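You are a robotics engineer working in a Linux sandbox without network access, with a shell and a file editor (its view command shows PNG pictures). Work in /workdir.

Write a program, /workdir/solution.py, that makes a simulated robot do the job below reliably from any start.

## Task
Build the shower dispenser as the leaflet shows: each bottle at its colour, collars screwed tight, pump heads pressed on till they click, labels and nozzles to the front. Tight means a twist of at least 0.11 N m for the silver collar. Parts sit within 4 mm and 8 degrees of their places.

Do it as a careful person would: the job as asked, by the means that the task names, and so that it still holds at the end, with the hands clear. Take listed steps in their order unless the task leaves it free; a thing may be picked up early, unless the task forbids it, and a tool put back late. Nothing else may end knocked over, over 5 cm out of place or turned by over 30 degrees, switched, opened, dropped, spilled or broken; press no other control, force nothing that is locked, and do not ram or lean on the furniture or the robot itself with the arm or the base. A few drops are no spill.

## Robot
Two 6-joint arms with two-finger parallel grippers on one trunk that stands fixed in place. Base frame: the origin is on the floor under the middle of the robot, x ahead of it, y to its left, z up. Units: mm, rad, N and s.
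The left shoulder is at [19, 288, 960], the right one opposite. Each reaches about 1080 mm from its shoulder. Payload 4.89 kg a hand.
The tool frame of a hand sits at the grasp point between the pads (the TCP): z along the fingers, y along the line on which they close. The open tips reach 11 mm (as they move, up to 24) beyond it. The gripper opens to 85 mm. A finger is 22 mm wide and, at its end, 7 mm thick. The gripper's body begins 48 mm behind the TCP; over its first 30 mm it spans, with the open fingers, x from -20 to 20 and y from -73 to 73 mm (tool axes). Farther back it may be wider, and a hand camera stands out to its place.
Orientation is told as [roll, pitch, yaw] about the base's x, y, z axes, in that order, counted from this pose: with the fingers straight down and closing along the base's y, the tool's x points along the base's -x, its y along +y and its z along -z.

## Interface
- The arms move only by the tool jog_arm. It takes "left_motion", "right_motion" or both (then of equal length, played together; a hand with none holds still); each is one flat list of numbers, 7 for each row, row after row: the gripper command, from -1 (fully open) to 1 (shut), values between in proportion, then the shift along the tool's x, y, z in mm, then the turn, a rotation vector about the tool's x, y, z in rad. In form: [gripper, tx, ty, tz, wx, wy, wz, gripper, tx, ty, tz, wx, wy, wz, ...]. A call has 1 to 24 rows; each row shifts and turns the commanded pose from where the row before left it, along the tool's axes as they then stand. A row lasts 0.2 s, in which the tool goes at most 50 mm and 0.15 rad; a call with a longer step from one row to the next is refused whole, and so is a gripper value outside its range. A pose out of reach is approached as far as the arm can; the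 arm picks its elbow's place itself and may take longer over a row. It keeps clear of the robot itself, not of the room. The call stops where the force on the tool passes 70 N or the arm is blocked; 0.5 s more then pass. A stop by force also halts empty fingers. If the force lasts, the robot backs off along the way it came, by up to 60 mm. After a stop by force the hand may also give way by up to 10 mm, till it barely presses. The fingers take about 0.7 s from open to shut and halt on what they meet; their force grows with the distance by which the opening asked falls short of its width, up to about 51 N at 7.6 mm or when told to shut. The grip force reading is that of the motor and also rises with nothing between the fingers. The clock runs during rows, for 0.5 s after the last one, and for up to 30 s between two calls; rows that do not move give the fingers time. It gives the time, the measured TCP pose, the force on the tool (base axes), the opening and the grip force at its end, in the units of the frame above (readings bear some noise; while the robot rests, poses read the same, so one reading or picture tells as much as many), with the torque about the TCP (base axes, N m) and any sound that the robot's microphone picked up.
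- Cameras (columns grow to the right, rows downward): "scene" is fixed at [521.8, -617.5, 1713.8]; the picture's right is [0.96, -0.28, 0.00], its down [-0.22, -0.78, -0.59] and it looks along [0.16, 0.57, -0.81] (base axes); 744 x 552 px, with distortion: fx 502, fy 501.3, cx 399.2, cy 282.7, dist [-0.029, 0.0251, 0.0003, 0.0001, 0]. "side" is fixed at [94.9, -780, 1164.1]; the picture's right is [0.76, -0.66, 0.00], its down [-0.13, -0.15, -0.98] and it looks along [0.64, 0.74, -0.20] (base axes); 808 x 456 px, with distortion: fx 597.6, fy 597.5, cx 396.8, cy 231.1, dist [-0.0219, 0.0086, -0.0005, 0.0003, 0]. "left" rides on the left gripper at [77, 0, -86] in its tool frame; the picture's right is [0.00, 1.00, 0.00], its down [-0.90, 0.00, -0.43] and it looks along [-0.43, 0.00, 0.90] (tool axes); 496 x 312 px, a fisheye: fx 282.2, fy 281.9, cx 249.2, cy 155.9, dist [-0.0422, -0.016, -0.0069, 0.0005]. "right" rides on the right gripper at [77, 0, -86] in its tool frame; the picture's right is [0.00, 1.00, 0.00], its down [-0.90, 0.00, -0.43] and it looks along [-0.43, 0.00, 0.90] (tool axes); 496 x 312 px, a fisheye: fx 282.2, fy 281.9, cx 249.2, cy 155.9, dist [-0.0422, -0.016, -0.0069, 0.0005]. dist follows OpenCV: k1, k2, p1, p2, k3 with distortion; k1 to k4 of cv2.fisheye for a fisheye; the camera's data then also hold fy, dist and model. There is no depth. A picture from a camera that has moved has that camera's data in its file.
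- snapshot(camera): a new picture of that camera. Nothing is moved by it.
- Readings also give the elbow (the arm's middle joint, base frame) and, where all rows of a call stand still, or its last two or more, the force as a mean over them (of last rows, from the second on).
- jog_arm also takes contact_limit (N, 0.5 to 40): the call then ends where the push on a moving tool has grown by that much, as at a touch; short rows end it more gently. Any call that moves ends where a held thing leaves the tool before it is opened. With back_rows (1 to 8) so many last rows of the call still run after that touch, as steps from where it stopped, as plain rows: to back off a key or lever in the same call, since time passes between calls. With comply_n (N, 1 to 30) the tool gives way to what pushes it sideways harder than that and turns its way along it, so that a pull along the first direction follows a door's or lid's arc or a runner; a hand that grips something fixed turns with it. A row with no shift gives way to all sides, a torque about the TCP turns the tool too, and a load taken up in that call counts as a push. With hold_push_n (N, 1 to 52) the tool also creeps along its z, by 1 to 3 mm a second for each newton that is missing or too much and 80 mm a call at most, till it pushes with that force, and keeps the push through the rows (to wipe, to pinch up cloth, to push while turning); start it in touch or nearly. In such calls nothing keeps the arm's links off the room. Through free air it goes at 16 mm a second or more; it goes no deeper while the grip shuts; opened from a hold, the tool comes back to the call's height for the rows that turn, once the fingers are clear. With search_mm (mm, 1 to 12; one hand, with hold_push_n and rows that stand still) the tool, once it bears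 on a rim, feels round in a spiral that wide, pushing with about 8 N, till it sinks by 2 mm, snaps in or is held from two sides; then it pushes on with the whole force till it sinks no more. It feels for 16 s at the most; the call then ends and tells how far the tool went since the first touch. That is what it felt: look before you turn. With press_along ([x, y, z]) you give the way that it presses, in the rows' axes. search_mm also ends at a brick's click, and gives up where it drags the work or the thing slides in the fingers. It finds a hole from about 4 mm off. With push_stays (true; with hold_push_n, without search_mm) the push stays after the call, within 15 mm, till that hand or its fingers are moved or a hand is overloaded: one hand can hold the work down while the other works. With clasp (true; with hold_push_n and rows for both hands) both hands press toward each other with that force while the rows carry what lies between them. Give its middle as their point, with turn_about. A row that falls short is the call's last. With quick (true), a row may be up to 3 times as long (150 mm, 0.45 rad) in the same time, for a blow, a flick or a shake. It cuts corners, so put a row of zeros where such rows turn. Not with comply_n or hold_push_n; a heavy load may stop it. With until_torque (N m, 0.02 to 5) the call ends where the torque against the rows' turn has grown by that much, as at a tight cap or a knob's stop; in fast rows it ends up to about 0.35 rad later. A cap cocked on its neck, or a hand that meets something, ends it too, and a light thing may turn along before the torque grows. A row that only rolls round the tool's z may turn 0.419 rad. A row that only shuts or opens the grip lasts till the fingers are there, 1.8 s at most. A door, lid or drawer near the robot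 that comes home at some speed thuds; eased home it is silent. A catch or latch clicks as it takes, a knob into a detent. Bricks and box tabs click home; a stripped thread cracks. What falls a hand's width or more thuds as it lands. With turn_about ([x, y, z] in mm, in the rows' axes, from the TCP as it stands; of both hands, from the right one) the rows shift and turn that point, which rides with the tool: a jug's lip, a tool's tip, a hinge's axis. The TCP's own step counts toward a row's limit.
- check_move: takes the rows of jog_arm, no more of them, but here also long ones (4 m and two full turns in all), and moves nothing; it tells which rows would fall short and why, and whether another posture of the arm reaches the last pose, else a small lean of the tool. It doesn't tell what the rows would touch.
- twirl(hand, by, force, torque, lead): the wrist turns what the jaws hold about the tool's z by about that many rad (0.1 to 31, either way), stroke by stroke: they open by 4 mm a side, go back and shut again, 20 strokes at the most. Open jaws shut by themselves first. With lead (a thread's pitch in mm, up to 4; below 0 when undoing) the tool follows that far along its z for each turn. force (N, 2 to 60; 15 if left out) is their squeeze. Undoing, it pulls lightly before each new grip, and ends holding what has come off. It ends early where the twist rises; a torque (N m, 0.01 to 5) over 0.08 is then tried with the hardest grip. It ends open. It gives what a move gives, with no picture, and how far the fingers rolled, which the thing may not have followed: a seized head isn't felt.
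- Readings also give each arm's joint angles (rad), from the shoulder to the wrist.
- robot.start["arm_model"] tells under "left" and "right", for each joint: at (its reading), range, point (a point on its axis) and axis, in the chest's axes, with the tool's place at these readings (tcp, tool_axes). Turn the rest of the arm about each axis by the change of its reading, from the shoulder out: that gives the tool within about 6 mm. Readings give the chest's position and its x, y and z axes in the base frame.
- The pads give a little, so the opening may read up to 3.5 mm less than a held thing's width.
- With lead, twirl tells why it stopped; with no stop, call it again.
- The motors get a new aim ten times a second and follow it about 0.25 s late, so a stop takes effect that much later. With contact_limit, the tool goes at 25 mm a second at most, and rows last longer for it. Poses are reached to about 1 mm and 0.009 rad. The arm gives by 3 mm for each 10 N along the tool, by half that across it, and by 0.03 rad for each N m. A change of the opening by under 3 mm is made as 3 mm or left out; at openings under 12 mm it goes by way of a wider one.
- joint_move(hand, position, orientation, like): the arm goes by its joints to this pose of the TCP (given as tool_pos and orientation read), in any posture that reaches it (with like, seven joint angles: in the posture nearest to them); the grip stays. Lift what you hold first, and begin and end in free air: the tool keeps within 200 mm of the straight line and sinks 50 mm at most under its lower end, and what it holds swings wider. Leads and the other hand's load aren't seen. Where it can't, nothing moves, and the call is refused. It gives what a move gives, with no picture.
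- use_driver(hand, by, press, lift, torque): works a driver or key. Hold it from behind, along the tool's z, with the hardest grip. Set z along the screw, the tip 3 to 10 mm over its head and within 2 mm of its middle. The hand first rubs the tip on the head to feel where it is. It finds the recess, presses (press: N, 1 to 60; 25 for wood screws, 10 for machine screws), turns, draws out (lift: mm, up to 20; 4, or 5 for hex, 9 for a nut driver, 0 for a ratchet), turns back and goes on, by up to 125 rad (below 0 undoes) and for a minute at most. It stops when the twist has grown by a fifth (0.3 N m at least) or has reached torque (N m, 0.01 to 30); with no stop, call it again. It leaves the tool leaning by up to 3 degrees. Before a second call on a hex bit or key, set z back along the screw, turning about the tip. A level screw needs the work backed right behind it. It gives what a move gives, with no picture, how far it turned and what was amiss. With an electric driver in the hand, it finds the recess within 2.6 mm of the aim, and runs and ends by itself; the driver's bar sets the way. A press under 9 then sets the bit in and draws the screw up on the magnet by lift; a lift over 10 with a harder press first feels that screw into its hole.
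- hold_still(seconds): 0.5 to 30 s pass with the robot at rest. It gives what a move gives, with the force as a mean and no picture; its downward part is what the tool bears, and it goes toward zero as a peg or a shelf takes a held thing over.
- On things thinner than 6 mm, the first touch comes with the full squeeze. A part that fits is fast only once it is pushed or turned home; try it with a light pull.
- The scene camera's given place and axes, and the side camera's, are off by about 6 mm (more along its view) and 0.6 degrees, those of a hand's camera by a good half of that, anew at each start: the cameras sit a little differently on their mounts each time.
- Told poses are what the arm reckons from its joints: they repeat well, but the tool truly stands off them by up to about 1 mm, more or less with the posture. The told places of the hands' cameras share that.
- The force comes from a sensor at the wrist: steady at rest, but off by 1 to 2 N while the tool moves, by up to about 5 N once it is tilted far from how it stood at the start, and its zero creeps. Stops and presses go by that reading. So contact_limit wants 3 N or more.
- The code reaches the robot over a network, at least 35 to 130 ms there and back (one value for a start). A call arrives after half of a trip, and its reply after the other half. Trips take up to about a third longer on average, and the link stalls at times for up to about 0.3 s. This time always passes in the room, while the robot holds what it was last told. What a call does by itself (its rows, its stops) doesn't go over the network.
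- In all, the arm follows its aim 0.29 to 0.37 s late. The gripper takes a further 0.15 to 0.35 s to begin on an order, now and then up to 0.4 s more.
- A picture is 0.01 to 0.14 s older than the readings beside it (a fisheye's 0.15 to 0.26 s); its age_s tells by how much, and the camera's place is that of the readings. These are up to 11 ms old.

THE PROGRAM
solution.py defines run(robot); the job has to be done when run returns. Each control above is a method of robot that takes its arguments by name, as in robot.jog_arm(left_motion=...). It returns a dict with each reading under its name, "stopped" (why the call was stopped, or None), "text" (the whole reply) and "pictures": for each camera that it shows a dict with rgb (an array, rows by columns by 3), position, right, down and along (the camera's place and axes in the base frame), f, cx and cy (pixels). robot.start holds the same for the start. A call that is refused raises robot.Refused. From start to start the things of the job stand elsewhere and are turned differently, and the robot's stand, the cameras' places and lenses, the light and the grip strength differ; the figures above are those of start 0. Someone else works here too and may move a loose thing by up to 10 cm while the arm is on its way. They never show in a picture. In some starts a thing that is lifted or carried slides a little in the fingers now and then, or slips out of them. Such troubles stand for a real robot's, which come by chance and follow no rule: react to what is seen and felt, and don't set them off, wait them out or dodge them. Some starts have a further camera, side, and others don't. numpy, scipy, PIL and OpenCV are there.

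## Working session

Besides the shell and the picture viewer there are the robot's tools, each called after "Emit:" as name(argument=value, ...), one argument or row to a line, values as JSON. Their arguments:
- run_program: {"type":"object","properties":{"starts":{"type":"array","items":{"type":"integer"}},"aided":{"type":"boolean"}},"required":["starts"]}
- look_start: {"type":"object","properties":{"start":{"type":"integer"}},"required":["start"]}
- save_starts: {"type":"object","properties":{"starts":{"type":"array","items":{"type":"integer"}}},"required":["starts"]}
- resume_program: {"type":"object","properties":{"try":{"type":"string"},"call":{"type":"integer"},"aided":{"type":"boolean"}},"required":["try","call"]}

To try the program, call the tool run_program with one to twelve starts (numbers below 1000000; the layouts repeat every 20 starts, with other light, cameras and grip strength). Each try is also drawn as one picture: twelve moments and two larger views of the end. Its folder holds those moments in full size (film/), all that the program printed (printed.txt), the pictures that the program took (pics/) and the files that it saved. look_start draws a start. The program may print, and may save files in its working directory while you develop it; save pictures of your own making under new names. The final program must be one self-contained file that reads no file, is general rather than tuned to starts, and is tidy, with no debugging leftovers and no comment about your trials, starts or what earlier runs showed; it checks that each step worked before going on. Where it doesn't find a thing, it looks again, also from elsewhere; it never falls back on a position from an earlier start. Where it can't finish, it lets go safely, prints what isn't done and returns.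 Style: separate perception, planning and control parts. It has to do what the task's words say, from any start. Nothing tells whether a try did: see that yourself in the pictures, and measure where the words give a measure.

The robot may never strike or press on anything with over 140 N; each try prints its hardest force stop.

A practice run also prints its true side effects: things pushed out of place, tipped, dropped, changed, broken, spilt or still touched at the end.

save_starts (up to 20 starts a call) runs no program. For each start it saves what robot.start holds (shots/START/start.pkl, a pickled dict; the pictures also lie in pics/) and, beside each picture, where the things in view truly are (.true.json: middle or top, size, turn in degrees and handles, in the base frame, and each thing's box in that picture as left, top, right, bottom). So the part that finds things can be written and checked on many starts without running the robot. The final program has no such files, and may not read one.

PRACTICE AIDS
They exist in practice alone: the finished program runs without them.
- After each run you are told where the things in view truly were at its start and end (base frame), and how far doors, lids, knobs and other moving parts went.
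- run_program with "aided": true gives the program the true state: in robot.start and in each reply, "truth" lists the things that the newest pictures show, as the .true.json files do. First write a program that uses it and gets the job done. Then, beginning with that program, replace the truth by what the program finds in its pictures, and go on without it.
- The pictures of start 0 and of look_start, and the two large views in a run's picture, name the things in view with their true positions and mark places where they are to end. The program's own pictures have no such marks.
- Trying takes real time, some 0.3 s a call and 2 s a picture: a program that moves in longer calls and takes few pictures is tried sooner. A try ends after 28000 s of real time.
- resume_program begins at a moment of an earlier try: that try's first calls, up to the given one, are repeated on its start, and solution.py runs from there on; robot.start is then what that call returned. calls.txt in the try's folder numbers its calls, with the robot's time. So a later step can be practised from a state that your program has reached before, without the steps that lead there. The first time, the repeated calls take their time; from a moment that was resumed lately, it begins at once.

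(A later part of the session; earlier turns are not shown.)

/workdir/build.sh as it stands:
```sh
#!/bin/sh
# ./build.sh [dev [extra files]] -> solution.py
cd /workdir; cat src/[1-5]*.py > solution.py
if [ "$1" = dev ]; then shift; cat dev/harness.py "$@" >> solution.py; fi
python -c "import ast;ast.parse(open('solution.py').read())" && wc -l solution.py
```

```bash
cd /workdir && cat src/3_planning.py src/4_control.py
```

```text
# ======================================================================================
# Planning: what is believed to be where
# ======================================================================================

class Part:
    """A thing and its believed pose, which rides with its carrier: a board, the caddy or a hand."""

    def __init__(self, kind, local, carrier=None):
        self.kind, self.local, self.carrier = kind, local, carrier

    @property
    def pose(self):
        return self.carrier.pose @ self.local if self.carrier else self.local

    def put(self, pose, carrier=None):
        self.local, self.carrier = inverse(carrier.pose) @ pose if carrier else pose, carrier

    @property
    def middle(self):
        points = skin(self.kind, self.pose)
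        return (points.min(0) + points.max(0)) / 2


class Scene:
    """The counter and the parts on it."""

    def __init__(self):
        self.counter, self.caddy = None, None
        self.boards, self.parts = [], []

    def loose(self, kind):
        """The parts of a kind that are neither held nor built in."""
        return [part for part in self.parts if part.kind is kind and (part.carrier is None or part.carrier in self.boards)]

    def standing(self, but=None):
        """All that has a body and is not in a hand."""
        return [part for part in self.boards + self.parts
                if part is not but and part.kind.solids and (part.carrier is None or isinstance(part.carrier, Part))]

    def blockers(self, pose, but=None):
        """What may hide a thing at this pose."""
        return [(part.kind.solids, part.pose) for part in self.standing(but) if apart(part.pose, pose) < 130]

    def obstacles(self, but=None):
        return np.vstack([skin(part.kind, part.pose) for part in self.standing(but)] + [np.zeros((1, 3))])

    def surface(self, point):
        """The height of the board or the counter under a point."""
        on_board = any(np.all(np.abs(place(inverse(board.pose), point)[:2]) < (135, 85)) for board in self.boards)
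        return self.counter + BOARD_HEIGHT * on_board

    def passing_height(self, start, goal, radius, but=None):
        """The top of all that stands within radius of the straight way between two points."""
        points, way = self.obstacles(but), (goal - start)[:2]
        share = np.clip((points[:, :2] - start[:2]) @ way / (way @ way + 1e-9), 0, 1)
        near = np.linalg.norm(points[:, :2] - start[:2] - share[:, None] * way, axis=1) < radius
        return points[near, 2].max(initial=self.counter + BOARD_HEIGHT)

    def clearance(self, tool, opening, but=None):
        """The gap between the hand at this pose and all else."""
        points = place(inverse(tool), self.obstacles(but))
        points = points[np.linalg.norm(points, axis=1) < 320]
        return min(solid.gap(points).min(initial=99) for solid in finger_solids(int(round(opening))) + PALM)


# ======================================================================================
# Planning: reach, grasps and ways
# ======================================================================================

class Reach:
    """What an arm can get to, with its elbow up."""
    ARM, AHEAD, ASIDE, TOOL, ROLL = 817.0, 100.0, 134.0, 242.0, 3.05

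    def __init__(self, start, side):
        shoulder = start["arm_model"][side]["point"][0]
        self.base = np.array(start["chest position"]) + np.array(shoulder) @ np.array(start["chest axes"])
        self.outward = np.sign(shoulder[1])

    def swing(self, tool):
        """The heading of the arm's plane."""
        wrist = place(tool, -self.TOOL * EZ) - self.base
        return np.arctan2(wrist[1], wrist[0]) + np.arcsin(self.outward * self.ASIDE / max(np.hypot(*wrist[:2]), 150))

    def _wrist(self, tool):
        """The spare length of the arm, and the roll of its last joint."""
        across = place(upright(0, 0, 0, self.swing(tool)), EY)
        ahead = unit(np.cross(tool[:3, 2], across))
        forearm_end = place(tool, -self.TOOL * EZ) + self.outward * self.ASIDE * across - self.AHEAD * ahead
        return self.ARM - np.linalg.norm(forearm_end - self.base), np.arctan2(-ahead @ tool[:3, 1], -ahead @ tool[:3, 0])

    def spare(self, tool):
        return self._wrist(tool)[0]

    def roll(self, tool):
        """How far the last joint stands from its middle, anticlockwise as seen from behind the hand."""
        return self._wrist(tool)[1]

    def covers(self, tool):
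        return self.spare(tool) > 3 and abs(self.roll(tool)) < self.ROLL - 0.1

    def pulled_in(self, tool):
        """The pose, drawn toward the shoulder as far as it must be to be reached with ease."""
        inward = unit((self.base - tool[:3, 3]) * (1, 1, 0))
        return next((pose for pose in (shifted(tool, d * inward) for d in range(0, 400, 3)) if self.spare(pose) > 8), tool)


def lean(tool):
    """The pitch that tool_pose takes."""
    fingers = place(upright(0, 0, 0, -heading(tool)), tool[:3, 2])
    return np.arctan2(fingers[0], -fingers[2])


def straight_way(start, goal, reach, step, turn=0.14):
    """Evenly spaced tool poses up to goal, turning the way that the wrist allows."""
    ends = [np.r_[pose[:3, 3], reach.swing(pose) + wrap(heading(pose) - reach.swing(pose)), lean(pose)]
            for pose in (start, goal)]
    change = ends[1] - ends[0]
    count = int(max(np.linalg.norm(change[:3]) / step, np.linalg.norm(change[3:]) / turn)) + 1
    return [tool_pose(at[:3], *at[3:]) for at in np.linspace(*ends, count + 1)[1:-1]] + [goal]


# pose: the part's, turned as suits its symmetry; grip: the tool in the part's frame.
Grasp = namedtuple("Grasp", "pose grip opening cost")


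def upright_grip(kind, turn, hold=None):
    return tool_pose((0, 0, (kind.hold if hold is None else hold) + tip_reach(kind.width)), turn)


def plan_grasp(scene, reach, part, seat):
    """The best way to take an upright part from above such that it can be put at seat; or None."""
    kind, grasps = part.kind, []
    hold = max(kind.hold, scene.surface(part.middle) + 1 - part.pose[2, 3])
    spins = np.arange(12) * np.pi / 6 - heading(part.pose) if kind.period == 0 else [0, np.pi] if kind is PLATE else [0]
    for spin, (turn, cost), gap in product(spins, kind.grips, (9.0, 4.5)):
        pose, grip = part.pose @ upright(0, 0, 0, spin), upright_grip(kind, turn, hold)
        opening, tools = min(kind.width + 2 * gap, FULLY_OPEN), (pose @ grip, seat @ grip)
        if all(map(reach.covers, tools)):
            tightness = max(6 - scene.clearance(tools[0], opening, part), 0)
            backward = sum(max(abs(heading(tool)) - 1.7, 0) * 4 + 0.2 * abs(heading(tool)) for tool in tools)
            grasps.append(Grasp(pose, grip, opening, cost + 3 * tightness + backward + 2 * (gap < 9)))
    return min(grasps, key=lambda grasp: grasp.cost, default=None)


def plan_work_place(scene, bottle_reach, pump_reach):
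    """A pose for the caddy between the boards, facing the robot, where both arms can do their share."""
    first, second = (board.pose[:3, 3] for board in scene.boards)
    middle, play = (first + second) / 2, max(np.linalg.norm(first - second) / 2 - 250, 0)

    def merit(pose):
        spares = [reach.spare(pose @ tool_pose((end, 0, height)))
                  for reach, height in ((bottle_reach, 215), (pump_reach, 245)) for end in (-PITCH, PITCH)]
        return min(*spares, 25) - 0.1 * np.linalg.norm(pose[:2, 3] - middle[:2] + (20, 0))

    return max((upright(middle[0] - ahead, middle[1] + aside, scene.counter, -np.pi / 2)
                for ahead in range(20, 75, 5) for aside in np.linspace(-play, play, 9)), key=merit)


def viewpoint(point, height, yaw, back=40.0, pitch=0.0):
    """A tool pose whose camera looks on a point from the side opposite to the heading yaw."""
    return tool_pose((point[0] - back * np.cos(yaw), point[1] - back * np.sin(yaw), height), yaw, pitch)


# ======================================================================================
# Control: one arm
# ======================================================================================

class Upset(Trouble):
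    """The part in work is not where it was believed to be; it must be looked for again."""


class Arm:
    """Moves one arm and keeps its latest readings."""
    ROWS_PER_CALL = 24

    def __init__(self, robot, side):
        self.robot, self.side = robot, side
        self.command, self.held = -1.0, None
        self._read(robot.start)
        self.reach = Reach(robot.start, side)
        self.camera = Camera(robot.start["pictures"][side], self.pose)

    def _read(self, reply):
        roll_pitch_yaw = Rotation.from_euler("xyz", reply[self.side + "_orientation"])
        self.pose = frame(reply[self.side + "_tool_pos"], roll_pitch_yaw.as_rotvec()) @ FINGERS_DOWN
        self.opening = reply[self.side + "_grip_width"]
        self.force, self.moment = (np.array(reply[self.side + name]) for name in ("_wrist_force", "_moment"))
        self.stopped, self.heard = reply["stopped"], str(reply.get("heard") or "")

    def play(self, steps, **options):
        """Runs steps of a shift and a turn in the tool's axes; tells whether they were stopped."""
        for first in range(0, len(steps), self.ROWS_PER_CALL):
            rows = [float(value) for step in steps[first:first + self.ROWS_PER_CALL] for value in (self.command, *step)]
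            self._read(self.robot.jog_arm(**{self.side + "_motion": rows}, **options))
            self._check_hold()
            if self.stopped:
                return True
        return False

    def _check_hold(self):
        if self.held and (self.opening < self.held.kind.width - 7 or "left the tool" in str(self.stopped)):
            part, self.held = self.held, None
            part.put(part.pose)
            raise Upset(f"the {part.kind.name} slipped out of the fingers")

    def _steps(self, poses):
        return [np.r_[(inverse(a) @ b)[:3, 3], turn_between(a, b)] for a, b in zip([self.pose] + poses, poses)]

    def move(self, *goals, step=40.0):
        """Goes through free air in straight lines, with a pause at each goal."""
        poses = []
        for start, goal in zip((self.pose,) + goals, goals):
            poses += straight_way(start, goal, self.reach, step) + [goal] * 2
        if self.play(self._steps(poses + poses[-1:])):
            raise Trouble(f"the {self.side} arm was stopped on its way: {self.stopped}")

    def travel(self, goal, height, step=40.0):
        """Goes to goal, crossing at the given height at least."""
        corners = [at_height(pose, height) for pose in (self.pose, goal) if pose[2, 3] < height - 1]
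        self.move(*corners, goal, step=step)

    def approach(self, goal, limit=6.0):
        """Goes slowly toward goal, the last bit more slowly still; tells whether it met something."""
        way = goal[:3, 3] - self.pose[:3, 3]
        near = shifted(goal, -unit(way) * min(np.linalg.norm(way), 14))
        poses = straight_way(self.pose, near, self.reach, 5.0) + straight_way(near, goal, self.reach, 3.0)
        return self.play(self._steps(poses + [goal] * 2), contact_limit=limit)

    def back_off(self, distance):
        self.move(self.pose @ frame(-distance * EZ), step=25.0)

    def feel_in(self, width=5.0):
        """Feels round for the seat under the held part, and pushes the part into it."""
        self.play([np.zeros(6)] * 3, hold_push_n=8.0, search_mm=width, press_along=[float(v) for v in -self.pose[2, :3]])

    def roll(self, angle, rate=0.4, lead=0.0, **options):
        """Turns the hand clockwise, as seen from behind, going forward by lead for each turn."""
        count = int(abs(angle) / rate) + 1
        step = np.array([0, 0, lead / (2 * np.pi), 0, 0, 1]) * angle / count
        return self.play([step] * count + [np.zeros(6)] * 2, **options)

    def set_opening(self, opening):
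        command = float(np.clip(1 - 2 * opening / FULLY_OPEN, -1, 1))
        if command != self.command:
            self.command = command
            self.play([np.zeros(6)])

    def release(self, gap=7.0):
        """Lets go of the held part, which then counts as lying where it is."""
        part, self.held = self.held, None
        part.put(part.pose)
        self.set_opening(self.opening + 2 * gap)

    def look(self):
        reply = self.robot.snapshot(camera=self.side)
        self._read(reply)
        held = self.held and (self.held.kind.solids, self.held.pose)
        return View(self.camera, reply["pictures"][self.side]["rgb"], self.pose, self.opening, held)


# ======================================================================================
# Control: finding, taking and placing parts
# ======================================================================================

class Handling:
    """What either hand does with any part."""
    FREE_HEIGHT, LOOK_HEIGHT = 190.0, 230.0  # of the TCP over the counter
    FOUND, STILL_THERE = 0.6, 0.5  # the support that a fit needs

    def __init__(self, scene):
        self.scene = scene

    def go(self, arm, goal):
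        """Travels over all that stands on the counter, or with a load over all that is in its way."""
        if arm.held:
            height = self.carrying_height(arm, goal)
            goal = at_height(goal, max(goal[2, 3], height))
        else:
            height = self.scene.counter + self.FREE_HEIGHT
        arm.travel(arm.reach.pulled_in(goal), height)

    def carrying_height(self, arm, goal):
        points = np.vstack([skin(arm.held.kind, arm.held.pose), place(arm.pose, [24 * EZ])]) - arm.pose[:3, 3]
        radius = np.linalg.norm(points[:, :2], axis=1).max() + 15
        return self.scene.passing_height(arm.pose[:3, 3], goal[:3, 3], radius) + 8 - points[:, 2].min()

    def look_from(self, arm, poses):
        views = []
        for pose in poses:
            self.go(arm, pose)
            views.append(arm.look())
        return views

    def look_round(self, arm, point, yaws=(0.0, 0.9, -0.9)):
        """Pictures of a place from several sides."""
        arm.held or arm.set_opening(FULLY_OPEN)
        return self.look_from(arm, [viewpoint(point, self.scene.counter + self.LOOK_HEIGHT, yaw) for yaw in yaws])

    def recognise(self, views, kind, centre, count, half=(140, 190)):
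        """Replaces the loose parts of a kind by those that stand upright in the views near centre."""
        scene = self.scene
        scene.parts = [part for part in scene.parts if part not in scene.loose(kind)]
        free = freedoms([10 * EX, 10 * EY, 8 * EZ], [0.3 * EZ]) if kind is PLATE else SLIDES_AND_TURNS
        fits = []
        for pose in rough_places(views, kind.marks, upright(0, 0, scene.counter + BOARD_HEIGHT), kind.period,
                                 centre, half, count + 2):
            pose = resting(kind, pose, scene.surface(pose[:3, 3]) + RAIL_HEIGHT / 2 * (kind is PLATE))
            fits.append(fit_marks(views, kind.marks, pose, free, 6.0, scene.blockers(pose)))
        for fit in sorted(fits, key=lambda fit: -fit.support):
            distinct = all(apart(fit.pose, part.pose) > 20 for part in scene.loose(kind))
            if fit.support > self.FOUND and fit.edges > 60 and distinct and len(scene.loose(kind)) < count:
                scene.parts.append(Part(kind, fit.pose))
        return scene.loose(kind)

    def find(self, arm, kind, near, count=1):
        """Looks for loose parts of a kind: where one was last, then round there and all over the work."""
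        ring = [near + offset for offset in ((-90, 0, 0), (0, 150, 0), (0, -150, 0))]
        for centre in [near] + ring + [part.pose[:3, 3] for part in self.scene.boards + [self.scene.caddy]]:
            if arm.reach.spare(viewpoint(centre, self.scene.counter + self.LOOK_HEIGHT, 0)) > -100:
                views = self.look_round(arm, centre)
                if self.recognise(views, kind, centre, count):
                    return views
        raise Trouble(f"no {kind.name} was found")

    def refit(self, views, part, marks=None, free=SLIDES_AND_TURNS, reach=4.0):
        return fit_marks(views, marks or part.kind.marks, part.pose, free, reach, self.scene.blockers(part.pose, part))

    def confirm(self, view, part):
        """Corrects the pose of a part that is still about where it was; tells whether it is."""
        fit = self.refit([view], part)
        if fit.support > self.STILL_THERE:
            part.put(fit.pose, part.carrier)
        return fit.support > self.STILL_THERE

    def find_again(self, arm, part):
        """Finds the caddy or a board, with all that is on it, after it was moved."""
        for offset in ((0, 0, 0), (-80, 0, 0), (0, 90, 0), (0, -90, 0)):
            centre, kind = part.pose[:3, 3] + offset, part.kind
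            views, before = self.look_round(arm, centre), part.pose
            fits = []
            for pose in rough_places(views, kind.marks, upright(0, 0, self.scene.counter), np.pi, centre, (130, 130), 3):
                part.put(pose @ upright(0, 0, 0, np.pi * (abs(wrap(heading(pose) - heading(before))) > np.pi / 2)))
                fits.append(self.refit(views, part, reach=6.0))
            best = max(fits, key=lambda fit: fit.support)
            part.put(best.pose if best.support > self.FOUND else before)
            if best.support > self.FOUND:
                return views
        raise Trouble(f"the {part.kind.name} was not found again")

    def take(self, arm, part, seat):
        """Takes an upright part from above, after a close look at it."""
        kind, grasp = part.kind, plan_grasp(self.scene, arm.reach, part, seat)
        if grasp is None:
            raise Trouble(f"the {kind.name} or its place is out of reach")
        part.put(grasp.pose, part.carrier)
        over = skin(kind, part.pose)[:, 2].max() + 55
        arm.set_opening(grasp.opening)
        self.go(arm, at_height(part.pose @ grasp.grip, over))
        if not self.confirm(arm.look(), part.carrier or part):
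            raise Upset(f"the {kind.name} is not where it was")
        tool = part.pose @ grasp.grip
        arm.move(at_height(tool, arm.pose[2, 3] - 15))
        blocked = arm.approach(tool) and arm.pose[2, 3] > tool[2, 3] + 2
        if not blocked and self.lies_between_fingers(arm, part):
            arm.set_opening(0)
            if -4.5 < arm.opening - kind.width < 2:
                slip = (inverse(arm.pose) @ tool)[:3, 3] * (1, 0, 1)
                part.local, part.carrier, arm.held = frame(slip) @ inverse(grasp.grip), arm, part
                return
            arm.set_opening(grasp.opening)
        arm.move(at_height(arm.pose, over))
        raise Upset(f"the {kind.name} could not be taken")

    def lies_between_fingers(self, arm, part):
        seen = part.carrier or part
        fit = self.refit([arm.look()], seen)
        return fit.support > 0.4 and apart(fit.pose, seen.pose) < 3.5

    def check_grip(self, arm, view):
        """Corrects the held part's pose where the picture shows that it has slid."""
        part, (across, closing, along) = arm.held, arm.pose[:3, :3].T
        pinch = place(inverse(part.pose), place(arm.pose, 16 * EZ))
        free = freedoms([2 * across, 3 * along], [0.08 * closing] + [0.2 * along] * (part.kind is HEAD), pinch)
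        marks = part.kind.top if part.kind is COLLAR else part.kind.marks
        fit = fit_marks([view.unladen()], marks, part.pose, free, reach=6.0)
        if fit.support > 0.65 and part.kind is not PUMP:
            if apart(fit.pose, part.pose) > 3:
                part.put(fit.pose, arm)
            elif part.kind is HEAD:
                part.put(part.pose @ upright(0, 0, 0, wrap(heading(fit.pose) - heading(part.pose))), arm)
        return fit

    def holding_at(self, arm, pose):
        """The tool pose that brings the held part to a pose."""
        return pose @ inverse(arm.held.local)

    def lower_into(self, arm, pose, slack):
        """Lowers the held part till it rests; tells whether that was at the pose, within slack."""
        tool = self.holding_at(arm, pose)
        arm.move(at_height(tool, arm.pose[2, 3]))
        touched = arm.approach(shifted(tool, -5 * EZ))
        if touched and slack < arm.pose[2, 3] - tool[2, 3] < 32:
            arm.feel_in()
        return touched and arm.pose[2, 3] - tool[2, 3] < slack

    def let_go(self, arm, gap=7.0):
        """Releases the held part and draws the fingers back till they are clear of it."""
        part = arm.held
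        arm.release(gap)
        arm.back_off(35 - place(inverse(arm.pose), skin(part.kind, part.pose))[:, 2].min())

    def put_aside(self, arm, pose):
        """Sets the held part down on a free place."""
        tool = self.holding_at(arm, pose)
        self.go(arm, shifted(tool, 15 * EZ))
        arm.approach(shifted(tool, -6 * EZ))
        self.let_go(arm)
```

```bash
cd /workdir && cat src/5_job.py dev/harness.py
```

```text
# ======================================================================================
# The job, in the leaflet's order
# ======================================================================================

class Job(Handling):
    """Builds the dispenser: one arm sets in the bottles and the plate, the other the rest."""
    ATTEMPTS = 6
    SEATED, TIGHT = 0.08, 0.2  # N m: at which a collar is felt to seat, and to which it is tightened
    HARDEST_PRESS = 58.0

    def __init__(self, robot):
        super().__init__(Scene())
        self.arms = [Arm(robot, side) for side in ("left", "right")]
        self.bottle_arm = self.pump_arm = self.bottle_board = self.pump_board = None
        self.colours, self.stacks = [], {pocket: [] for pocket in range(3)}

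    def steps(self):
        return [("surveying the counter", self.survey), ("setting out the caddy", self.set_out_caddy),
                ("the bottles", self.fit_bottles), ("the lock plate", self.fit_plate), ("the pumps", self.fit_pumps),
                ("the collars", self.fit_collars), ("the pump heads", self.fit_heads)]

    def park(self, arm):
        arm.travel(tool_pose((480, arm.reach.base[1], 1150)), min(arm.pose[2, 3] + 160, 1060))

    def finish(self):
        """Sets down what is still held and takes both hands away."""
        for arm in self.arms:
            if arm.held:
                self.put_aside(arm, self.taken_from)
            self.park(arm)

    # ---- Survey ----

    def survey(self):
        """Finds the boards, calibrates the hand cameras and shares the work out between the arms."""
        scene = self.scene
        views = {arm: self.survey_side(arm) for arm in self.arms}
        middle = np.mean([board.pose[:3, 3] for board in scene.boards], axis=0)
        scene.counter = middle[2]
        scene.counter = np.mean([self.calibrate_camera(arm, views[arm], middle) for arm in self.arms])
        for arm, board in zip(self.arms, scene.boards):
            board.put(at_height(board.pose, scene.counter))
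            board.put(self.refit(views[arm], board, reach=9.0).pose)
        bottles = [sum(len(self.recognise(views[arm], kind, board.pose[:3, 3], 1)) for kind in BOTTLES.values())
                   for arm, board in zip(self.arms, scene.boards)]
        order = 1 if bottles[0] >= bottles[1] else -1
        (self.bottle_arm, self.pump_arm), (self.bottle_board, self.pump_board) = self.arms[::order], scene.boards[::order]
        self.pump_board.kind = PUMP_BOARD
        scene.parts += [Part(PUMP, upright(x, HOLDER_ROW, PUMP_IN_HOLDER), self.pump_board) for x in BOARD_COLUMNS]
        scene.caddy = Part(CADDY, upright(*middle[:2], scene.counter))
        self.survey_views = views

    def survey_side(self, arm):
        views, side = [], arm.reach.outward
        for x, y in ((560, 330), (560, 170), (680, 300), (440, 300), (560, 520)):
            arm.travel(arm.reach.pulled_in(tool_pose((x, side * y, 1130))), 1100)
            views.append(arm.look())
            board = None if len(views) < 2 else find_board(views, (650, side * 330), (220, 260), range(760, 940, 25))
            if board is not None:
                self.scene.boards.append(Part(BOARD, board))
                self.park(arm)
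                return views
        raise Trouble(f"no board was found on the {arm.side}")

    def calibrate_camera(self, arm, views, middle):
        """Adds pictures of the bare counter from several sides to views; gives the counter's height."""
        for offset in ((-20, 0, 0), (-60, 0, 0)):
            spot = arm.reach.pulled_in(tool_pose(middle + offset + 215 * EZ))[:3, 3]
            views += self.look_from(arm, [viewpoint(spot, middle[2] + height, yaw, back, pitch) for height, yaw, back, pitch
                                          in ((212, 0, 0, 0), (190, 1.5, 0, 0), (190, 0, 90, 0.6), (190, -1.5, 0, 0))])
            counter = calibrate(views, spot, middle[2])
            if counter is not None:
                self.park(arm)
                return counter
        raise Trouble(f"the {arm.side} camera could not be calibrated")

    # ---- The caddy ----

    def set_out_caddy(self):
        """Stands the caddy between the boards with its tags toward the robot, and reads them."""
        scene, caddy = self.scene, self.scene.caddy
        work_place = plan_work_place(scene, self.bottle_arm.reach, self.pump_arm.reach)
        views = sum(self.survey_views.values(), [])
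        guess = rough_places(views, CADDY.marks, upright(0, 0, scene.counter), np.pi, caddy.pose[:3, 3], (160, 200), 1)[0]
        fit = fit_marks(views, CADDY.marks, guess, reach=6.0)
        arm = max(self.arms, key=lambda arm: arm.reach.spare(tool_pose(fit.pose[:3, 3])))
        scene.parts.append(caddy)
        if fit.support > self.FOUND:
            caddy.put(fit.pose)
        else:
            views = self.find_again(arm, caddy)
        for _ in range(self.ATTEMPTS):
            self.colours = self.face_tags(views)
            handy = apart(caddy.pose, work_place) < 15 and abs(wrap(heading(caddy.pose) - heading(work_place))) < 0.12
            if handy and self.colours:
                return self.park(arm)
            try:
                self.move_caddy(arm, work_place)
                views = self.look_from(arm, [viewpoint(work_place[:3, 3], scene.counter + 170, 0, 60, 0.3)])
                if not self.confirm(views[0], caddy):
                    raise Upset("the caddy is not where it was put")
            except Upset as upset:
                print(f"Looking again: {upset}.")
                views = self.find_again(arm, caddy)
        raise Trouble("the caddy could not be set out with its tags in view")

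    def face_tags(self, views):
        """Makes the caddy's front the side with the tags, or else the side that is turned away."""
        caddy = self.scene.caddy
        sides = sorted((caddy.pose @ upright(0, 0, 0, turn) for turn in (0, np.pi)), key=lambda pose: -pose[0, 1])
        for side in sides:
            caddy.put(side)
            colours = read_tags(views, side)
            if colours:
                return colours
        return None

    def move_caddy(self, arm, goal):
        """Carries the caddy low to the goal, where there is room to turn it."""
        self.taken_from = self.scene.caddy.pose
        self.take(arm, self.scene.caddy, goal)
        tool = self.holding_at(arm, goal)
        height = tool[2, 3] + 35
        arm.travel(at_height(shifted(arm.pose, (tool - arm.pose)[:3, 3]), height), height, step=25.0)
        arm.move(at_height(tool, height))
        arm.approach(shifted(tool, -5 * EZ))
        self.let_go(arm)

    # ---- Building a part in ----

    def seat(self, pocket, height, turn=0.0):
        """A pose in the caddy's frame."""
        return upright((pocket - 1) * PITCH, 0, POCKET_FLOOR + height, turn)

    def build_in(self, arm, kind, seat, fit_in):
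        """Takes a loose part of a kind and has fit_in bring it to its seat; starts anew after an upset."""
        scene = self.scene
        board = self.bottle_board if arm is self.bottle_arm else self.pump_board
        near = board.pose[:3, 3]
        for _ in range(self.ATTEMPTS):
            if not scene.loose(kind):
                self.find_loose(arm, kind, near)
            part = min(scene.loose(kind), key=lambda part: self.effort(arm, part, seat))
            try:
                self.taken_from = part.pose
                self.take(arm, part, scene.caddy.pose @ seat)
                fit_in(arm, part)
                return part
            except Upset as upset:
                print(f"Looking again: {upset}.")
                if arm.held:
                    self.put_aside(arm, self.taken_from)
                near = part.pose[:3, 3]
                if part.carrier is board:
                    self.find_again(arm, board)
                else:
                    scene.parts.remove(part)
                    self.find_loose(arm, kind, near)
        raise Trouble(f"a {kind.name} could not be built in")

    def effort(self, arm, part, seat):
        grasp = plan_grasp(self.scene, arm.reach, part, self.scene.caddy.pose @ seat)
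        return np.inf if grasp is None else grasp.cost + 0.05 * apart(part.pose, self.scene.caddy.pose)

    def find_loose(self, arm, kind, near):
        built_in = sum(part.kind is kind and part.carrier is self.scene.caddy for part in self.scene.parts)
        views = self.find(arm, kind, near, 3 - built_in if kind in (PUMP, COLLAR, HEAD) else 1)
        if kind in BOTTLES.values():
            self.find_label(arm, self.scene.loose(kind)[0], views)

    def aim(self, arm, seat, below, peek):
        """Brings the held part near its seat and looks; gives where the seat lies on the parts below."""
        caddy = self.scene.caddy
        for _ in range(3):
            over = self.holding_at(arm, caddy.pose @ seat)
            over = at_height(over, self.carrying_height(arm, over))
            self.go(arm, shifted(over, caddy.pose[:3, :3] @ peek))
            view = arm.look()
            if self.confirm(view, caddy):
                break
            self.find_again(arm, caddy)
        self.check_grip(arm, view)
        for part in below:
            fit = self.refit([view], part, part.kind.top, freedoms([1.5 * EX, 1.5 * EY]), reach=2.5)
            if fit.support > self.STILL_THERE:
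                part.put(fit.pose, caddy)
        centre = np.mean([part.local[:3, 3] for part in below] or [seat[:3, 3]], axis=0)
        return caddy.pose @ shifted(seat, (centre - seat[:3, 3]) * (1, 1, 0))

    def set_on(self, arm, seat, below, peek, slack):
        """Lowers the held part on to its seat, and keeps hold of it."""
        for _ in range(3):
            if self.lower_into(arm, self.aim(arm, seat, below, peek), slack):
                return
            print(f"The {arm.held.kind.name} did not go home; aiming again.")
            arm.move(at_height(arm.pose, self.carrying_height(arm, arm.pose)), step=20.0)
            self.find_again(arm, self.scene.caddy)
        raise Upset(f"the {arm.held.kind.name} would not go home")

    def leave(self, arm, seat):
        """Lets go of a part that is now one with the caddy."""
        part, caddy = arm.held, self.scene.caddy
        offset = np.clip((inverse(caddy.pose) @ part.pose - seat)[:3, 3], -2, 2) * (1, 1, 0)
        self.let_go(arm)
        part.local, part.carrier = shifted(seat, offset), caddy

    def inspect(self, arm, part, marks=None, free=SLIDES_AND_TURNS, yaw=0.0):
        """Looks whether a part sits at its seat; gives the view."""
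        view = self.look_from(arm, [viewpoint(part.pose[:3, 3], self.scene.counter + 200, yaw, 0)])[0]
        if not self.confirm(view, self.scene.caddy):
            self.find_again(arm, self.scene.caddy)
            view = self.look_from(arm, [viewpoint(part.pose[:3, 3], self.scene.counter + 200, yaw, 0)])[0]
        fit = self.refit([view], part, marks, free)
        turned = np.linalg.norm(turn_between(fit.pose, part.pose)) if part.kind.period else 0
        if fit.support < 0.4 or np.linalg.norm((fit.pose - part.pose)[:3, 3]) > 4 or turned > 0.12:
            part.put(part.pose)
            raise Upset(f"the {part.kind.name} does not sit right")
        part.put(fit.pose, self.scene.caddy)
        return view

    # ---- Bottles and plate ----

    def fit_bottles(self):
        arm, scene, centre = self.bottle_arm, self.scene, self.bottle_board.pose[:3, 3]
        views = self.look_round(arm, place(self.bottle_board.pose, 20 * EY))
        for kind in [PLATE, *BOTTLES.values()]:
            self.recognise(views, kind, centre, 1)
        for kind in BOTTLES.values():
            for bottle in scene.loose(kind):
                self.find_label(arm, bottle, views)
        waiting = {pocket: BOTTLES[colour] for pocket, colour in enumerate(self.colours)}
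        while waiting:
            pocket = min(waiting, key=lambda pocket: min(
                [self.effort(arm, part, self.seat(pocket, 0)) for part in scene.loose(waiting[pocket])], default=0))
            self.stacks[pocket].append(self.build_in(arm, waiting.pop(pocket), self.seat(pocket, 0),
                                                     partial(self.fit_bottle, pocket)))

    def find_label(self, arm, bottle, views):
        """Turns the bottle's frame so that its label is its front, looking from more sides as needed."""
        for yaw in (1.9, -1.9, 1.3, -1.3, None):
            faced = face_label(views, bottle.kind, bottle.pose, self.scene.blockers(bottle.pose, bottle))
            if faced is not None:
                return bottle.put(faced)
            if yaw is not None:
                views = views + self.look_round(arm, bottle.pose[:3, 3], [yaw])

    def fit_bottle(self, pocket, arm, bottle):
        self.set_on(arm, self.seat(pocket, 0), [], (0, 0, 0), slack=14)
        self.leave(arm, self.seat(pocket, 0))
        view = self.inspect(arm, bottle)
        faced = face_label([view], bottle.kind, bottle.pose, [])
        if faced is None or abs(wrap(heading(faced) - heading(bottle.pose))) > 0.1:
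            bottle.put(bottle.pose)
            raise Upset(f"the label of the {bottle.kind.name} is not at the front")

    def fit_plate(self):
        seat = self.seat(1, SHOULDER)

        def fit_in(arm, plate):
            self.set_on(arm, seat, [stack[0] for stack in self.stacks.values()], (0, -70, 10), slack=6)
            self.leave(arm, seat)
            self.inspect(arm, plate, free=freedoms([3 * EX, 3 * EY, 3 * EZ], [0.05 * EX, 0.05 * EZ]))

        self.build_in(self.bottle_arm, PLATE, seat, fit_in)
        self.park(self.bottle_arm)

    # ---- Pumps, collars and heads ----

    def top_each_bottle(self, kind, height, fit_in):
        """Builds a part in on each bottle, the farthest first, so that none is carried over another."""
        away = lambda pocket: -apart(self.stacks[pocket][0].pose, self.pump_board.pose)
        for pocket in sorted(self.stacks, key=away):
            seat, stack = self.seat(pocket, height), self.stacks[pocket]
            stack.append(self.build_in(self.pump_arm, kind, seat, partial(fit_in, seat, stack[-1])))

    def fit_pumps(self):
        centre = self.pump_board.pose[:3, 3]
        views = self.look_round(self.pump_arm, centre)
        self.confirm(views[0], self.pump_board)
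        for kind in (COLLAR, HEAD):
            self.recognise(views, kind, centre, 3)
        self.top_each_bottle(PUMP, NECK_TOP - PUMP_FLANGE, self.fit_pump)

    def fit_pump(self, seat, bottle, arm, pump):
        self.set_on(arm, seat, [bottle], (0, 0, 0), slack=10)
        self.leave(arm, seat)
        self.inspect(arm, pump, PUMP.top, SLIDES)

    def fit_collars(self):
        self.top_each_bottle(COLLAR, COLLAR_SEAT, self.fit_collar)

    def fit_collar(self, seat, pump, arm, collar):
        self.set_on(arm, shifted(seat, THREAD_LEAD * THREAD_ANGLE / (2 * np.pi) * EZ), [pump], (0, 15, 18), slack=5)
        self.screw_tight(arm)
        self.leave(arm, seat)

    def screw_tight(self, arm):
        """Screws the held collar down stroke by stroke, slowly near its seat, and tightens it."""
        turned, slow_from = 0.0, THREAD_ANGLE - 1.5
        while turned < THREAD_ANGLE + 9:
            if arm.reach.roll(arm.pose) < -1.9:
                self.regrip(arm)
            before, unloaded = arm.reach.roll(arm.pose), arm.moment[2]
            fast = turned < slow_from - 0.1
            angle = min(before + 2.35, slow_from - turned if fast else 1.5, 4.3)
            seated = arm.roll(angle, 0.2 if fast else 0.07, THREAD_LEAD, until_torque=self.SEATED)
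            while seated and arm.reach.roll(arm.pose) > -2.95:
                if arm.moment[2] - unloaded > self.TIGHT:
                    if turned + before - arm.reach.roll(arm.pose) < THREAD_ANGLE - 4:
                        raise Trouble("a collar jammed before it was down")
                    return
                arm.roll(0.025)
            turned += before - arm.reach.roll(arm.pose)
        raise Trouble("a collar did not get tight")

    def regrip(self, arm):
        """Opens the fingers a little, winds the wrist back and takes hold again."""
        part, arm.held = arm.held, None
        arm.set_opening(part.kind.width + 10)
        arm.roll(arm.reach.roll(arm.pose) - 2.7)
        arm.set_opening(0)
        arm.held = part

    def fit_heads(self):
        self.top_each_bottle(HEAD, HEAD_SEAT, self.fit_head)

    def fit_head(self, seat, collar, arm, head):
        self.set_on(arm, shifted(seat, HEAD_TRAVEL * EZ), [collar], (0, 15, 18), slack=7)
        clicked = self.press_home(arm)
        self.leave(arm, seat)
        if not clicked:
            arm.set_opening(0)
            arm.approach(at_height(arm.pose, head.pose[2, 3] + HEAD_HEIGHT + tip_reach(0) - 3))
            clicked = self.press_home(arm)
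            arm.back_off(30)
        if not clicked:
            raise Trouble("a pump head did not click home")
        self.inspect(arm, head, yaw=heading(self.scene.caddy.pose))

    def press_home(self, arm):
        """Presses straight down, ever harder, till there is a click; then eases off."""
        unloaded, clicked = arm.force[2], False
        for _ in range(14):
            arm.play([(0, 0, 2.5, 0, 0, 0)])
            clicked = "snap" in arm.heard or "click" in arm.heard
            if clicked or arm.force[2] - unloaded > self.HARDEST_PRESS - 8:
                break
        arm.play([(0, 0, -0.3 * max(arm.force[2] - unloaded, 0), 0, 0, 0)])
        return clicked


def run(robot):
    job = Job(robot)
    steps = job.steps()
    try:
        while steps:
            steps[0][1]()
            steps.pop(0)
        print("The dispenser is built.")
    except (Trouble, robot.Refused) as trouble:
        print(f"Stopped: {trouble}. Not done: {', '.join(name for name, _ in steps)}.")
    try:
        job.finish()
    except (Trouble, robot.Refused) as trouble:
        print(f"The hands could not be taken clear: {trouble}.")


# ---------------- dev harness ----------------
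import pickle, traceback, time as _time
np.set_printoptions(precision=1, suppress=True, linewidth=200)
_LOG = open('log.txt', 'w'); _S = {'n': 0, 'truth': None, 't': 0}
def _log(*a): print(f"{_S['t']:.0f}s", *a, file=_LOG, flush=True)
_print = print
def print(*a, **k):
    _print(*a, **k)
    if 'file' not in k: _log('PRINT', *a)
def _true(kind, pose):
    key = {'pump': 'white pump', 'pump head': 'head', 'lock plate': 'plate', 'board': 'board'}.get(kind.name, kind.name.split()[0])
    best = None
    for x in _S['truth'] or []:
        if key in x['name'] and 'size' in x and (key == 'board' or 'board' not in x['name']):
            a = np.radians(x['yaw']); c = np.array(x['centre'])
            if key == 'head': c = c + 11.5 * np.array([-np.sin(a), np.cos(a), 0])
            c[2] = x['foot_top_z'][0]; d = pose[:3, 3] - c
            per = kind.period or 1e-9
            if best is None or np.linalg.norm(d) < np.linalg.norm(best[:3]): best = np.r_[d, np.degrees((heading(pose) - a + per / 2) % per - per / 2), x['tilt']]
    return '' if best is None else f'err {best}'
def _wrap(cls, name, after):
    f = getattr(cls, name)
    def g(*a, **k):
        try: r = f(*a, **k)
        except Exception as e:
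            if name in ('take', 'set_on', 'inspect', 'screw_tight'): _log(name, 'RAISED', repr(e)[:150])
            raise
        try: after(r, *a, **k)
        except Exception: _log('logerr', traceback.format_exc())
        return r
    setattr(cls, name, g)
def _read(r, arm, reply):
    _S['t'] = reply['t']
    if reply.get('truth') is not None and reply.get('pictures'):
        t = reply['truth']; _S['truth'] = t['things'] if isinstance(t, dict) else t
    if reply.get('heard'): _log('heard', reply['heard'])
    if reply['stopped'] and 'changed by as much' not in str(reply['stopped']): _log('stopped', str(reply['stopped'])[:140])
_wrap(Arm, '_read', _read)
def _look(v, arm):
    _S['n'] += 1
    tag = '-'.join([f.name for f in traceback.extract_stack() if f.name in ('survey', 'set_out_caddy', 'find', 'find_again', 'find_label', 'take', 'lies_between_fingers', 'aim', 'inspect', 'fit_bottles', 'fit_plate', 'fit_pumps', 'fit_collars', 'fit_heads', 'stand_up')])
    job = _S['job']
    pickle.dump(dict(rgb=v.raw, tool=v.tool, w=v.opening, side=arm.side, truth=_S['truth'], cam=arm.camera.__dict__.copy(), counter=job.scene.counter, t=_S['t'],
                     held=arm.held and (arm.held.kind.name, arm.held.pose), boards=[b.pose for b in job.scene.boards],
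                     parts=[(p.kind.name, p.pose, type(p.carrier).__name__) for p in job.scene.parts]), open(f"{_S['n']:03d}_{tag}.pkl", 'wb'))
_wrap(Arm, 'look', _look)
_wrap(Job, '__init__', lambda r, job, robot: _S.update(job=job))
_wrap(Handling, 'refit', lambda f, job, views, part, marks=None, *a, **k: _log(f"#{_S['n']} refit {part.kind.name}{' top' if marks else ''} sup {f.support:.2f} n{f.edges} d", (f.pose - part.pose)[:3, 3], f'{np.degrees(wrap(heading(f.pose) - heading(part.pose))):.1f}', _true(part.kind, f.pose)))
_wrap(Handling, 'recognise', lambda r, job, views, kind, *a, **k: _log(f"#{_S['n']} recognise {kind.name}", [f'{p.pose[:3, 3]} {np.degrees(heading(p.pose)):.0f} t{np.degrees(tilt(p.pose)):.0f} ' + _true(kind, p.pose) for p in r]))
_wrap(Handling, 'take', lambda r, job, arm, part, *a: _log(f'took {part.kind.name} w {arm.opening} yaw {np.degrees(heading(arm.pose)):.0f} at', arm.pose[:3, 3]))
_cg = Handling.check_grip
def _check_grip(job, arm, view):
    before = arm.held.pose; f = _cg(job, arm, view); R = arm.pose[:3, :3]
    _log(f"#{_S['n']} grip {arm.held.kind.name} w {arm.opening} sup {f.support:.2f} d", (f.pose - before)[:3, 3] @ R, np.degrees(before[:3, :3] @ turn_between(before, f.pose) @ R), 'prior', _true(arm.held.kind, before))
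    return f
Handling.check_grip = _check_grip
_wrap(Handling, 'lower_into', lambda r, job, arm, pose, slack: _log('lowered', arm.held.kind.name, r, 'off', (arm.held.pose - pose)[:3, 3], 'F', arm.force))
_wrap(Arm, 'feel_in', lambda r, arm, *a, **k: _log('FEEL', arm.pose[:3, 3], str(arm.stopped)[:200]))
_wrap(Arm, 'roll', lambda r, arm, angle, *a, **k: angle > 0 and _log(f'roll {angle:.2f} -> {arm.reach.roll(arm.pose):.2f} z {arm.pose[2, 3]} F', arm.force, f'M {arm.moment[2]:.3f}', r))
_wrap(Job, 'press_home', lambda r, job, arm: _log('pressed', r, arm.pose[2, 3], arm.force))
_wrap(Job, 'survey', lambda r, job: _log('counter', job.scene.counter, [_true(BOARD, b.pose) for b in job.scene.boards]))
_wrap(Job, 'face_tags', lambda r, job, v: _log('tags', r, job.scene.caddy.pose[:3, 3], np.degrees(heading(job.scene.caddy.pose)).round()))
_run = run
def run(robot):
    t0 = _time.time()
    try: _run(robot)
    except Exception: _print(traceback.format_exc()[-900:]); _log(traceback.format_exc())
    _print(f"t {_S['t']:.0f} pics {_S['n']} real {_time.time() - t0:.0f}")
```

```bash
cd /workdir && ./build.sh dev && ls runs
```

```text
1536 solution.py
002_start18
003_start3
004_start0
005_start0
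006_start22
006_start29
006_start34
006_start38
```

Emit:
run_program(
  starts=[0],
  aided=true,
)

```text
start 0: the program ran to its end; ended at 3 s after 2 calls; force stops 0; side effects: none; picture: runs/007_start0/film.png
truly, at the start (base frame, mm): dispenser caddy middle [703.0, -110.0, 857.0], turned 138.0 degrees; green shampoo bottle middle [740.0, 135.0, 899.0], turned -84.0 degrees; white pump middle [747.0, -275.0, 906.0], turned -90.0 degrees; purple conditioner bottle middle [722.0, 294.0, 899.0], turned -84.0 degrees; white pump middle [747.0, -355.0, 906.0], turned -90.0 degrees; orange body wash bottle middle [719.0, 230.0, 899.0], turned 89.0 degrees; white pump middle [747.0, -435.0, 906.0], turned -90.0 degrees; black lock plate middle [641.0, 204.0, 857.0], turned -84.0 degrees; silver collar middle [690.0, -275.0, 855.0], turned -90.0 degrees; black pump head middle [628.0, -295.0, 856.0], turned -6.0 degrees; silver collar middle [690.0, -355.0, 855.0], turned -90.0 degrees; black pump head middle [630.0, -356.0, 856.0], turned 0.0 degrees; silver collar middle [690.0, -435.0, 855.0], turned -90.0 degrees; black pump head middle [630.0, -436.0, 856.0], turned 0.0 degrees; bottle board middle [691.0, 210.0, 846.0], turned -84.0 degrees; pump board middle [685.0, -355.0, 878.0], turned -90.0 degrees
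truly, at the end (base frame, mm): dispenser caddy middle [703.0, -110.0, 857.0], turned 138.0 degrees; green shampoo bottle middle [740.0, 135.0, 899.0], turned -84.0 degrees; white pump middle [747.0, -275.0, 906.0], turned -90.0 degrees; purple conditioner bottle middle [722.0, 294.0, 899.0], turned -84.0 degrees; white pump middle [747.0, -355.0, 906.0], turned -90.0 degrees; orange body wash bottle middle [719.0, 230.0, 899.0], turned 89.0 degrees; white pump middle [747.0, -435.0, 906.0], turned -90.0 degrees; black lock plate middle [641.0, 204.0, 857.0], turned -84.0 degrees; silver collar middle [690.0, -275.0, 855.0], turned -90.0 degrees; black pump head middle [628.0, -295.0, 856.0], turned -6.0 degrees; silver collar middle [690.0, -355.0, 855.0], turned -90.0 degrees; black pump head middle [630.0, -356.0, 856.0], turned 0.0 degrees; silver collar middle [690.0, -435.0, 855.0], turned -90.0 degrees; black pump head middle [630.0, -436.0, 856.0], turned 0.0 degrees; pump board middle [685.0, -355.0, 878.0], turned -90.0 degrees; bottle board middle [691.0, 210.0, 846.0], turned -84.0 degrees
ile "solution.py", line 1458, in run
    steps[0][1]()
    ~~~~~~~~~~~^^
  File "solution.py", line 1492, in g
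    try: r = f(*a, **k)
             ~^^^^^^^^^
  File "solution.py", line 1138, in survey
    views = {arm: self.survey_side(arm) for arm in self.arms}
                  ~~~~~~~~~~~~~~~~^^^^^
  File "solution.py", line 1158, in survey_side
    views.append(arm.look())
                 ~~~~~~~~^^
  File "solution.py", line 1492, in g
    try: r = f(*a, **k)
             ~^^^^^^^^^
  File "solution.py", line 938, in look
    self._read(reply)
    ~~~~~~~~~~^^^^^^^
  File "solution.py", line 1492, in g
    try: r = f(*a, **k)
             ~^^^^^^^^^
  File "solution.py", line 866, in _read
    roll_pitch_yaw = Rotation.from_euler("xyz", reply[self.side + "_orientation"])
                                                ~~~~~^^^^^^^^^^^^^^^^^^^^^^^^^^^^
KeyError: 'left_orientation'

t 2 pics 0 real 3
```

```bash
cd /workdir && cat dev/lib.py | head -50; cat runs/007_start0/calls.txt | cut -c1-300
```

```text
import numpy as np, cv2, pickle, time
from scipy.spatial.transform import Rotation as Rot
DOWN=np.diag([-1.,1.,-1.])
def rz(a): c,s=np.cos(a),np.sin(a); return np.array([[c,-s,0],[s,c,0],[0,0,1.]])
def ry(a): c,s=np.cos(a),np.sin(a); return np.array([[c,0,s],[0,1,0],[-s,0,c]])
def rx(a): c,s=np.cos(a),np.sin(a); return np.array([[1,0,0],[0,c,-s],[0,s,c]])
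def R_of(rpy): return Rot.from_euler('xyz',rpy).as_matrix()@DOWN
def tool(yaw,pitch=0.): return rz(yaw)@ry(-pitch)@DOWN   # pitch>0: fingers lean toward the heading
class Arm:
    def __init__(s,robot,side): s.r=robot; s.side=side; s.g=-1.; s.upd(robot.start); s.cp,s.cR=s.p.copy(),s.R.copy()
    def upd(s,d):
        s.d=d; k=s.side
        s.p=np.array(d[k+'_tool_pos'],float); s.R=R_of(d[k+'_orientation']); s.F=np.array(d[k+'_wrist_force']); s.M=np.array(d[k+'_moment']); s.w=d[k+'_grip_width']; s.q=np.array(d[k+'_joint angles']); s.gf=d[k+'_gripper_force']
        return d
    def rows(s,p0,R0,p,R,step,astep,g):
        rv=Rot.from_matrix(R0.T@R).as_rotvec(); n=int(max(1,np.ceil(np.linalg.norm(p-p0)/step),np.ceil(np.linalg.norm(rv)/astep)))
        out=[]; Rk=R0; dR=Rot.from_rotvec(rv/n).as_matrix()
        for i in range(n): out.append([g,*(Rk.T@(p-p0)/n),*(rv/n)]); Rk=Rk@dR
        return out
    def jog(s,rows,**kw):
        for i in range(0,len(rows),24):
            d=s.upd(s.r.jog_arm(**{s.side+'_motion':[float(v) for r in rows[i:i+24] for v in r]},**kw))
            if d['stopped']: break
        return d
    def go(s,p,R=None,step=45,astep=.14,hold=0,**kw):
        R=s.R if R is None else R; p=np.array(p,float)
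        d=s.jog(s.rows(s.p,s.R,p,R,step,astep,s.g)+[[s.g,0,0,0,0,0,0]]*hold,**kw)
        return d
    def grip(s,w):
        s.g=float(np.clip(1-2*w/85.,-1,1)); return s.jog([[s.g,0,0,0,0,0,0]])
    def info(s,tag=''):
        print(tag,s.side,'t',s.d['t'],'p',s.p,'o',s.d[s.side+'_orientation'],'F',s.F,'M',s.M,'w',s.w,'gf',s.gf,'stop',s.d['stopped'],{k:v for k,v in s.d.items() if not k.startswith(('left','right','chest')) and k not in('t','text','pictures','stopped','truth','arm_model')},flush=True)
    def snap(s,name):
        d=s.r.snapshot(camera=s.side); p=dict(d['pictures'][s.side]); p['tcp']=s.p.copy(); p['R']=s.R.copy(); p['truth']=d.get('truth')
        pickle.dump(p,open(name+'.pkl','wb')); return p
def things(d,name):
    t=d['truth']; t=t['things'] if isinstance(t,dict) else t
    return sorted([x for x in t if name in x['name'] and 'size' in x and (name=='board' or 'board' not in x['name'])],key=lambda x:x['centre'][1])
def wrap(a): return (a+np.pi)%(2*np.pi)-np.pi
def tru(robot,A,name,k=0,tag=None):
    d=robot.snapshot(camera=A.side)
    p=dict(d['pictures'][A.side]); p['tcp']=A.p.copy(); p['R']=A.R.copy(); p['truth']=d.get('truth')
    if tag: pickle.dump(p,open(tag+'.pkl','wb'))
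    t=things(d,name); print('   truth',tag,[(x['centre'],x['yaw'],x['tilt']) for x in t if x['centre'][2]>856 or 'collar' not in name]); return t
def turn(A,p,y0,y1):
    n=int(np.ceil(abs(y1-y0)/2.5))+0 or 1; p0=A.p.copy()
    for i in range(1,n+1): A.go(p0+(np.array(p)-p0)*i/n,tool(y0+(y1-y0)*i/n),hold=2)
1 2.5 s jog_arm
2 2.6 s snapshot
```

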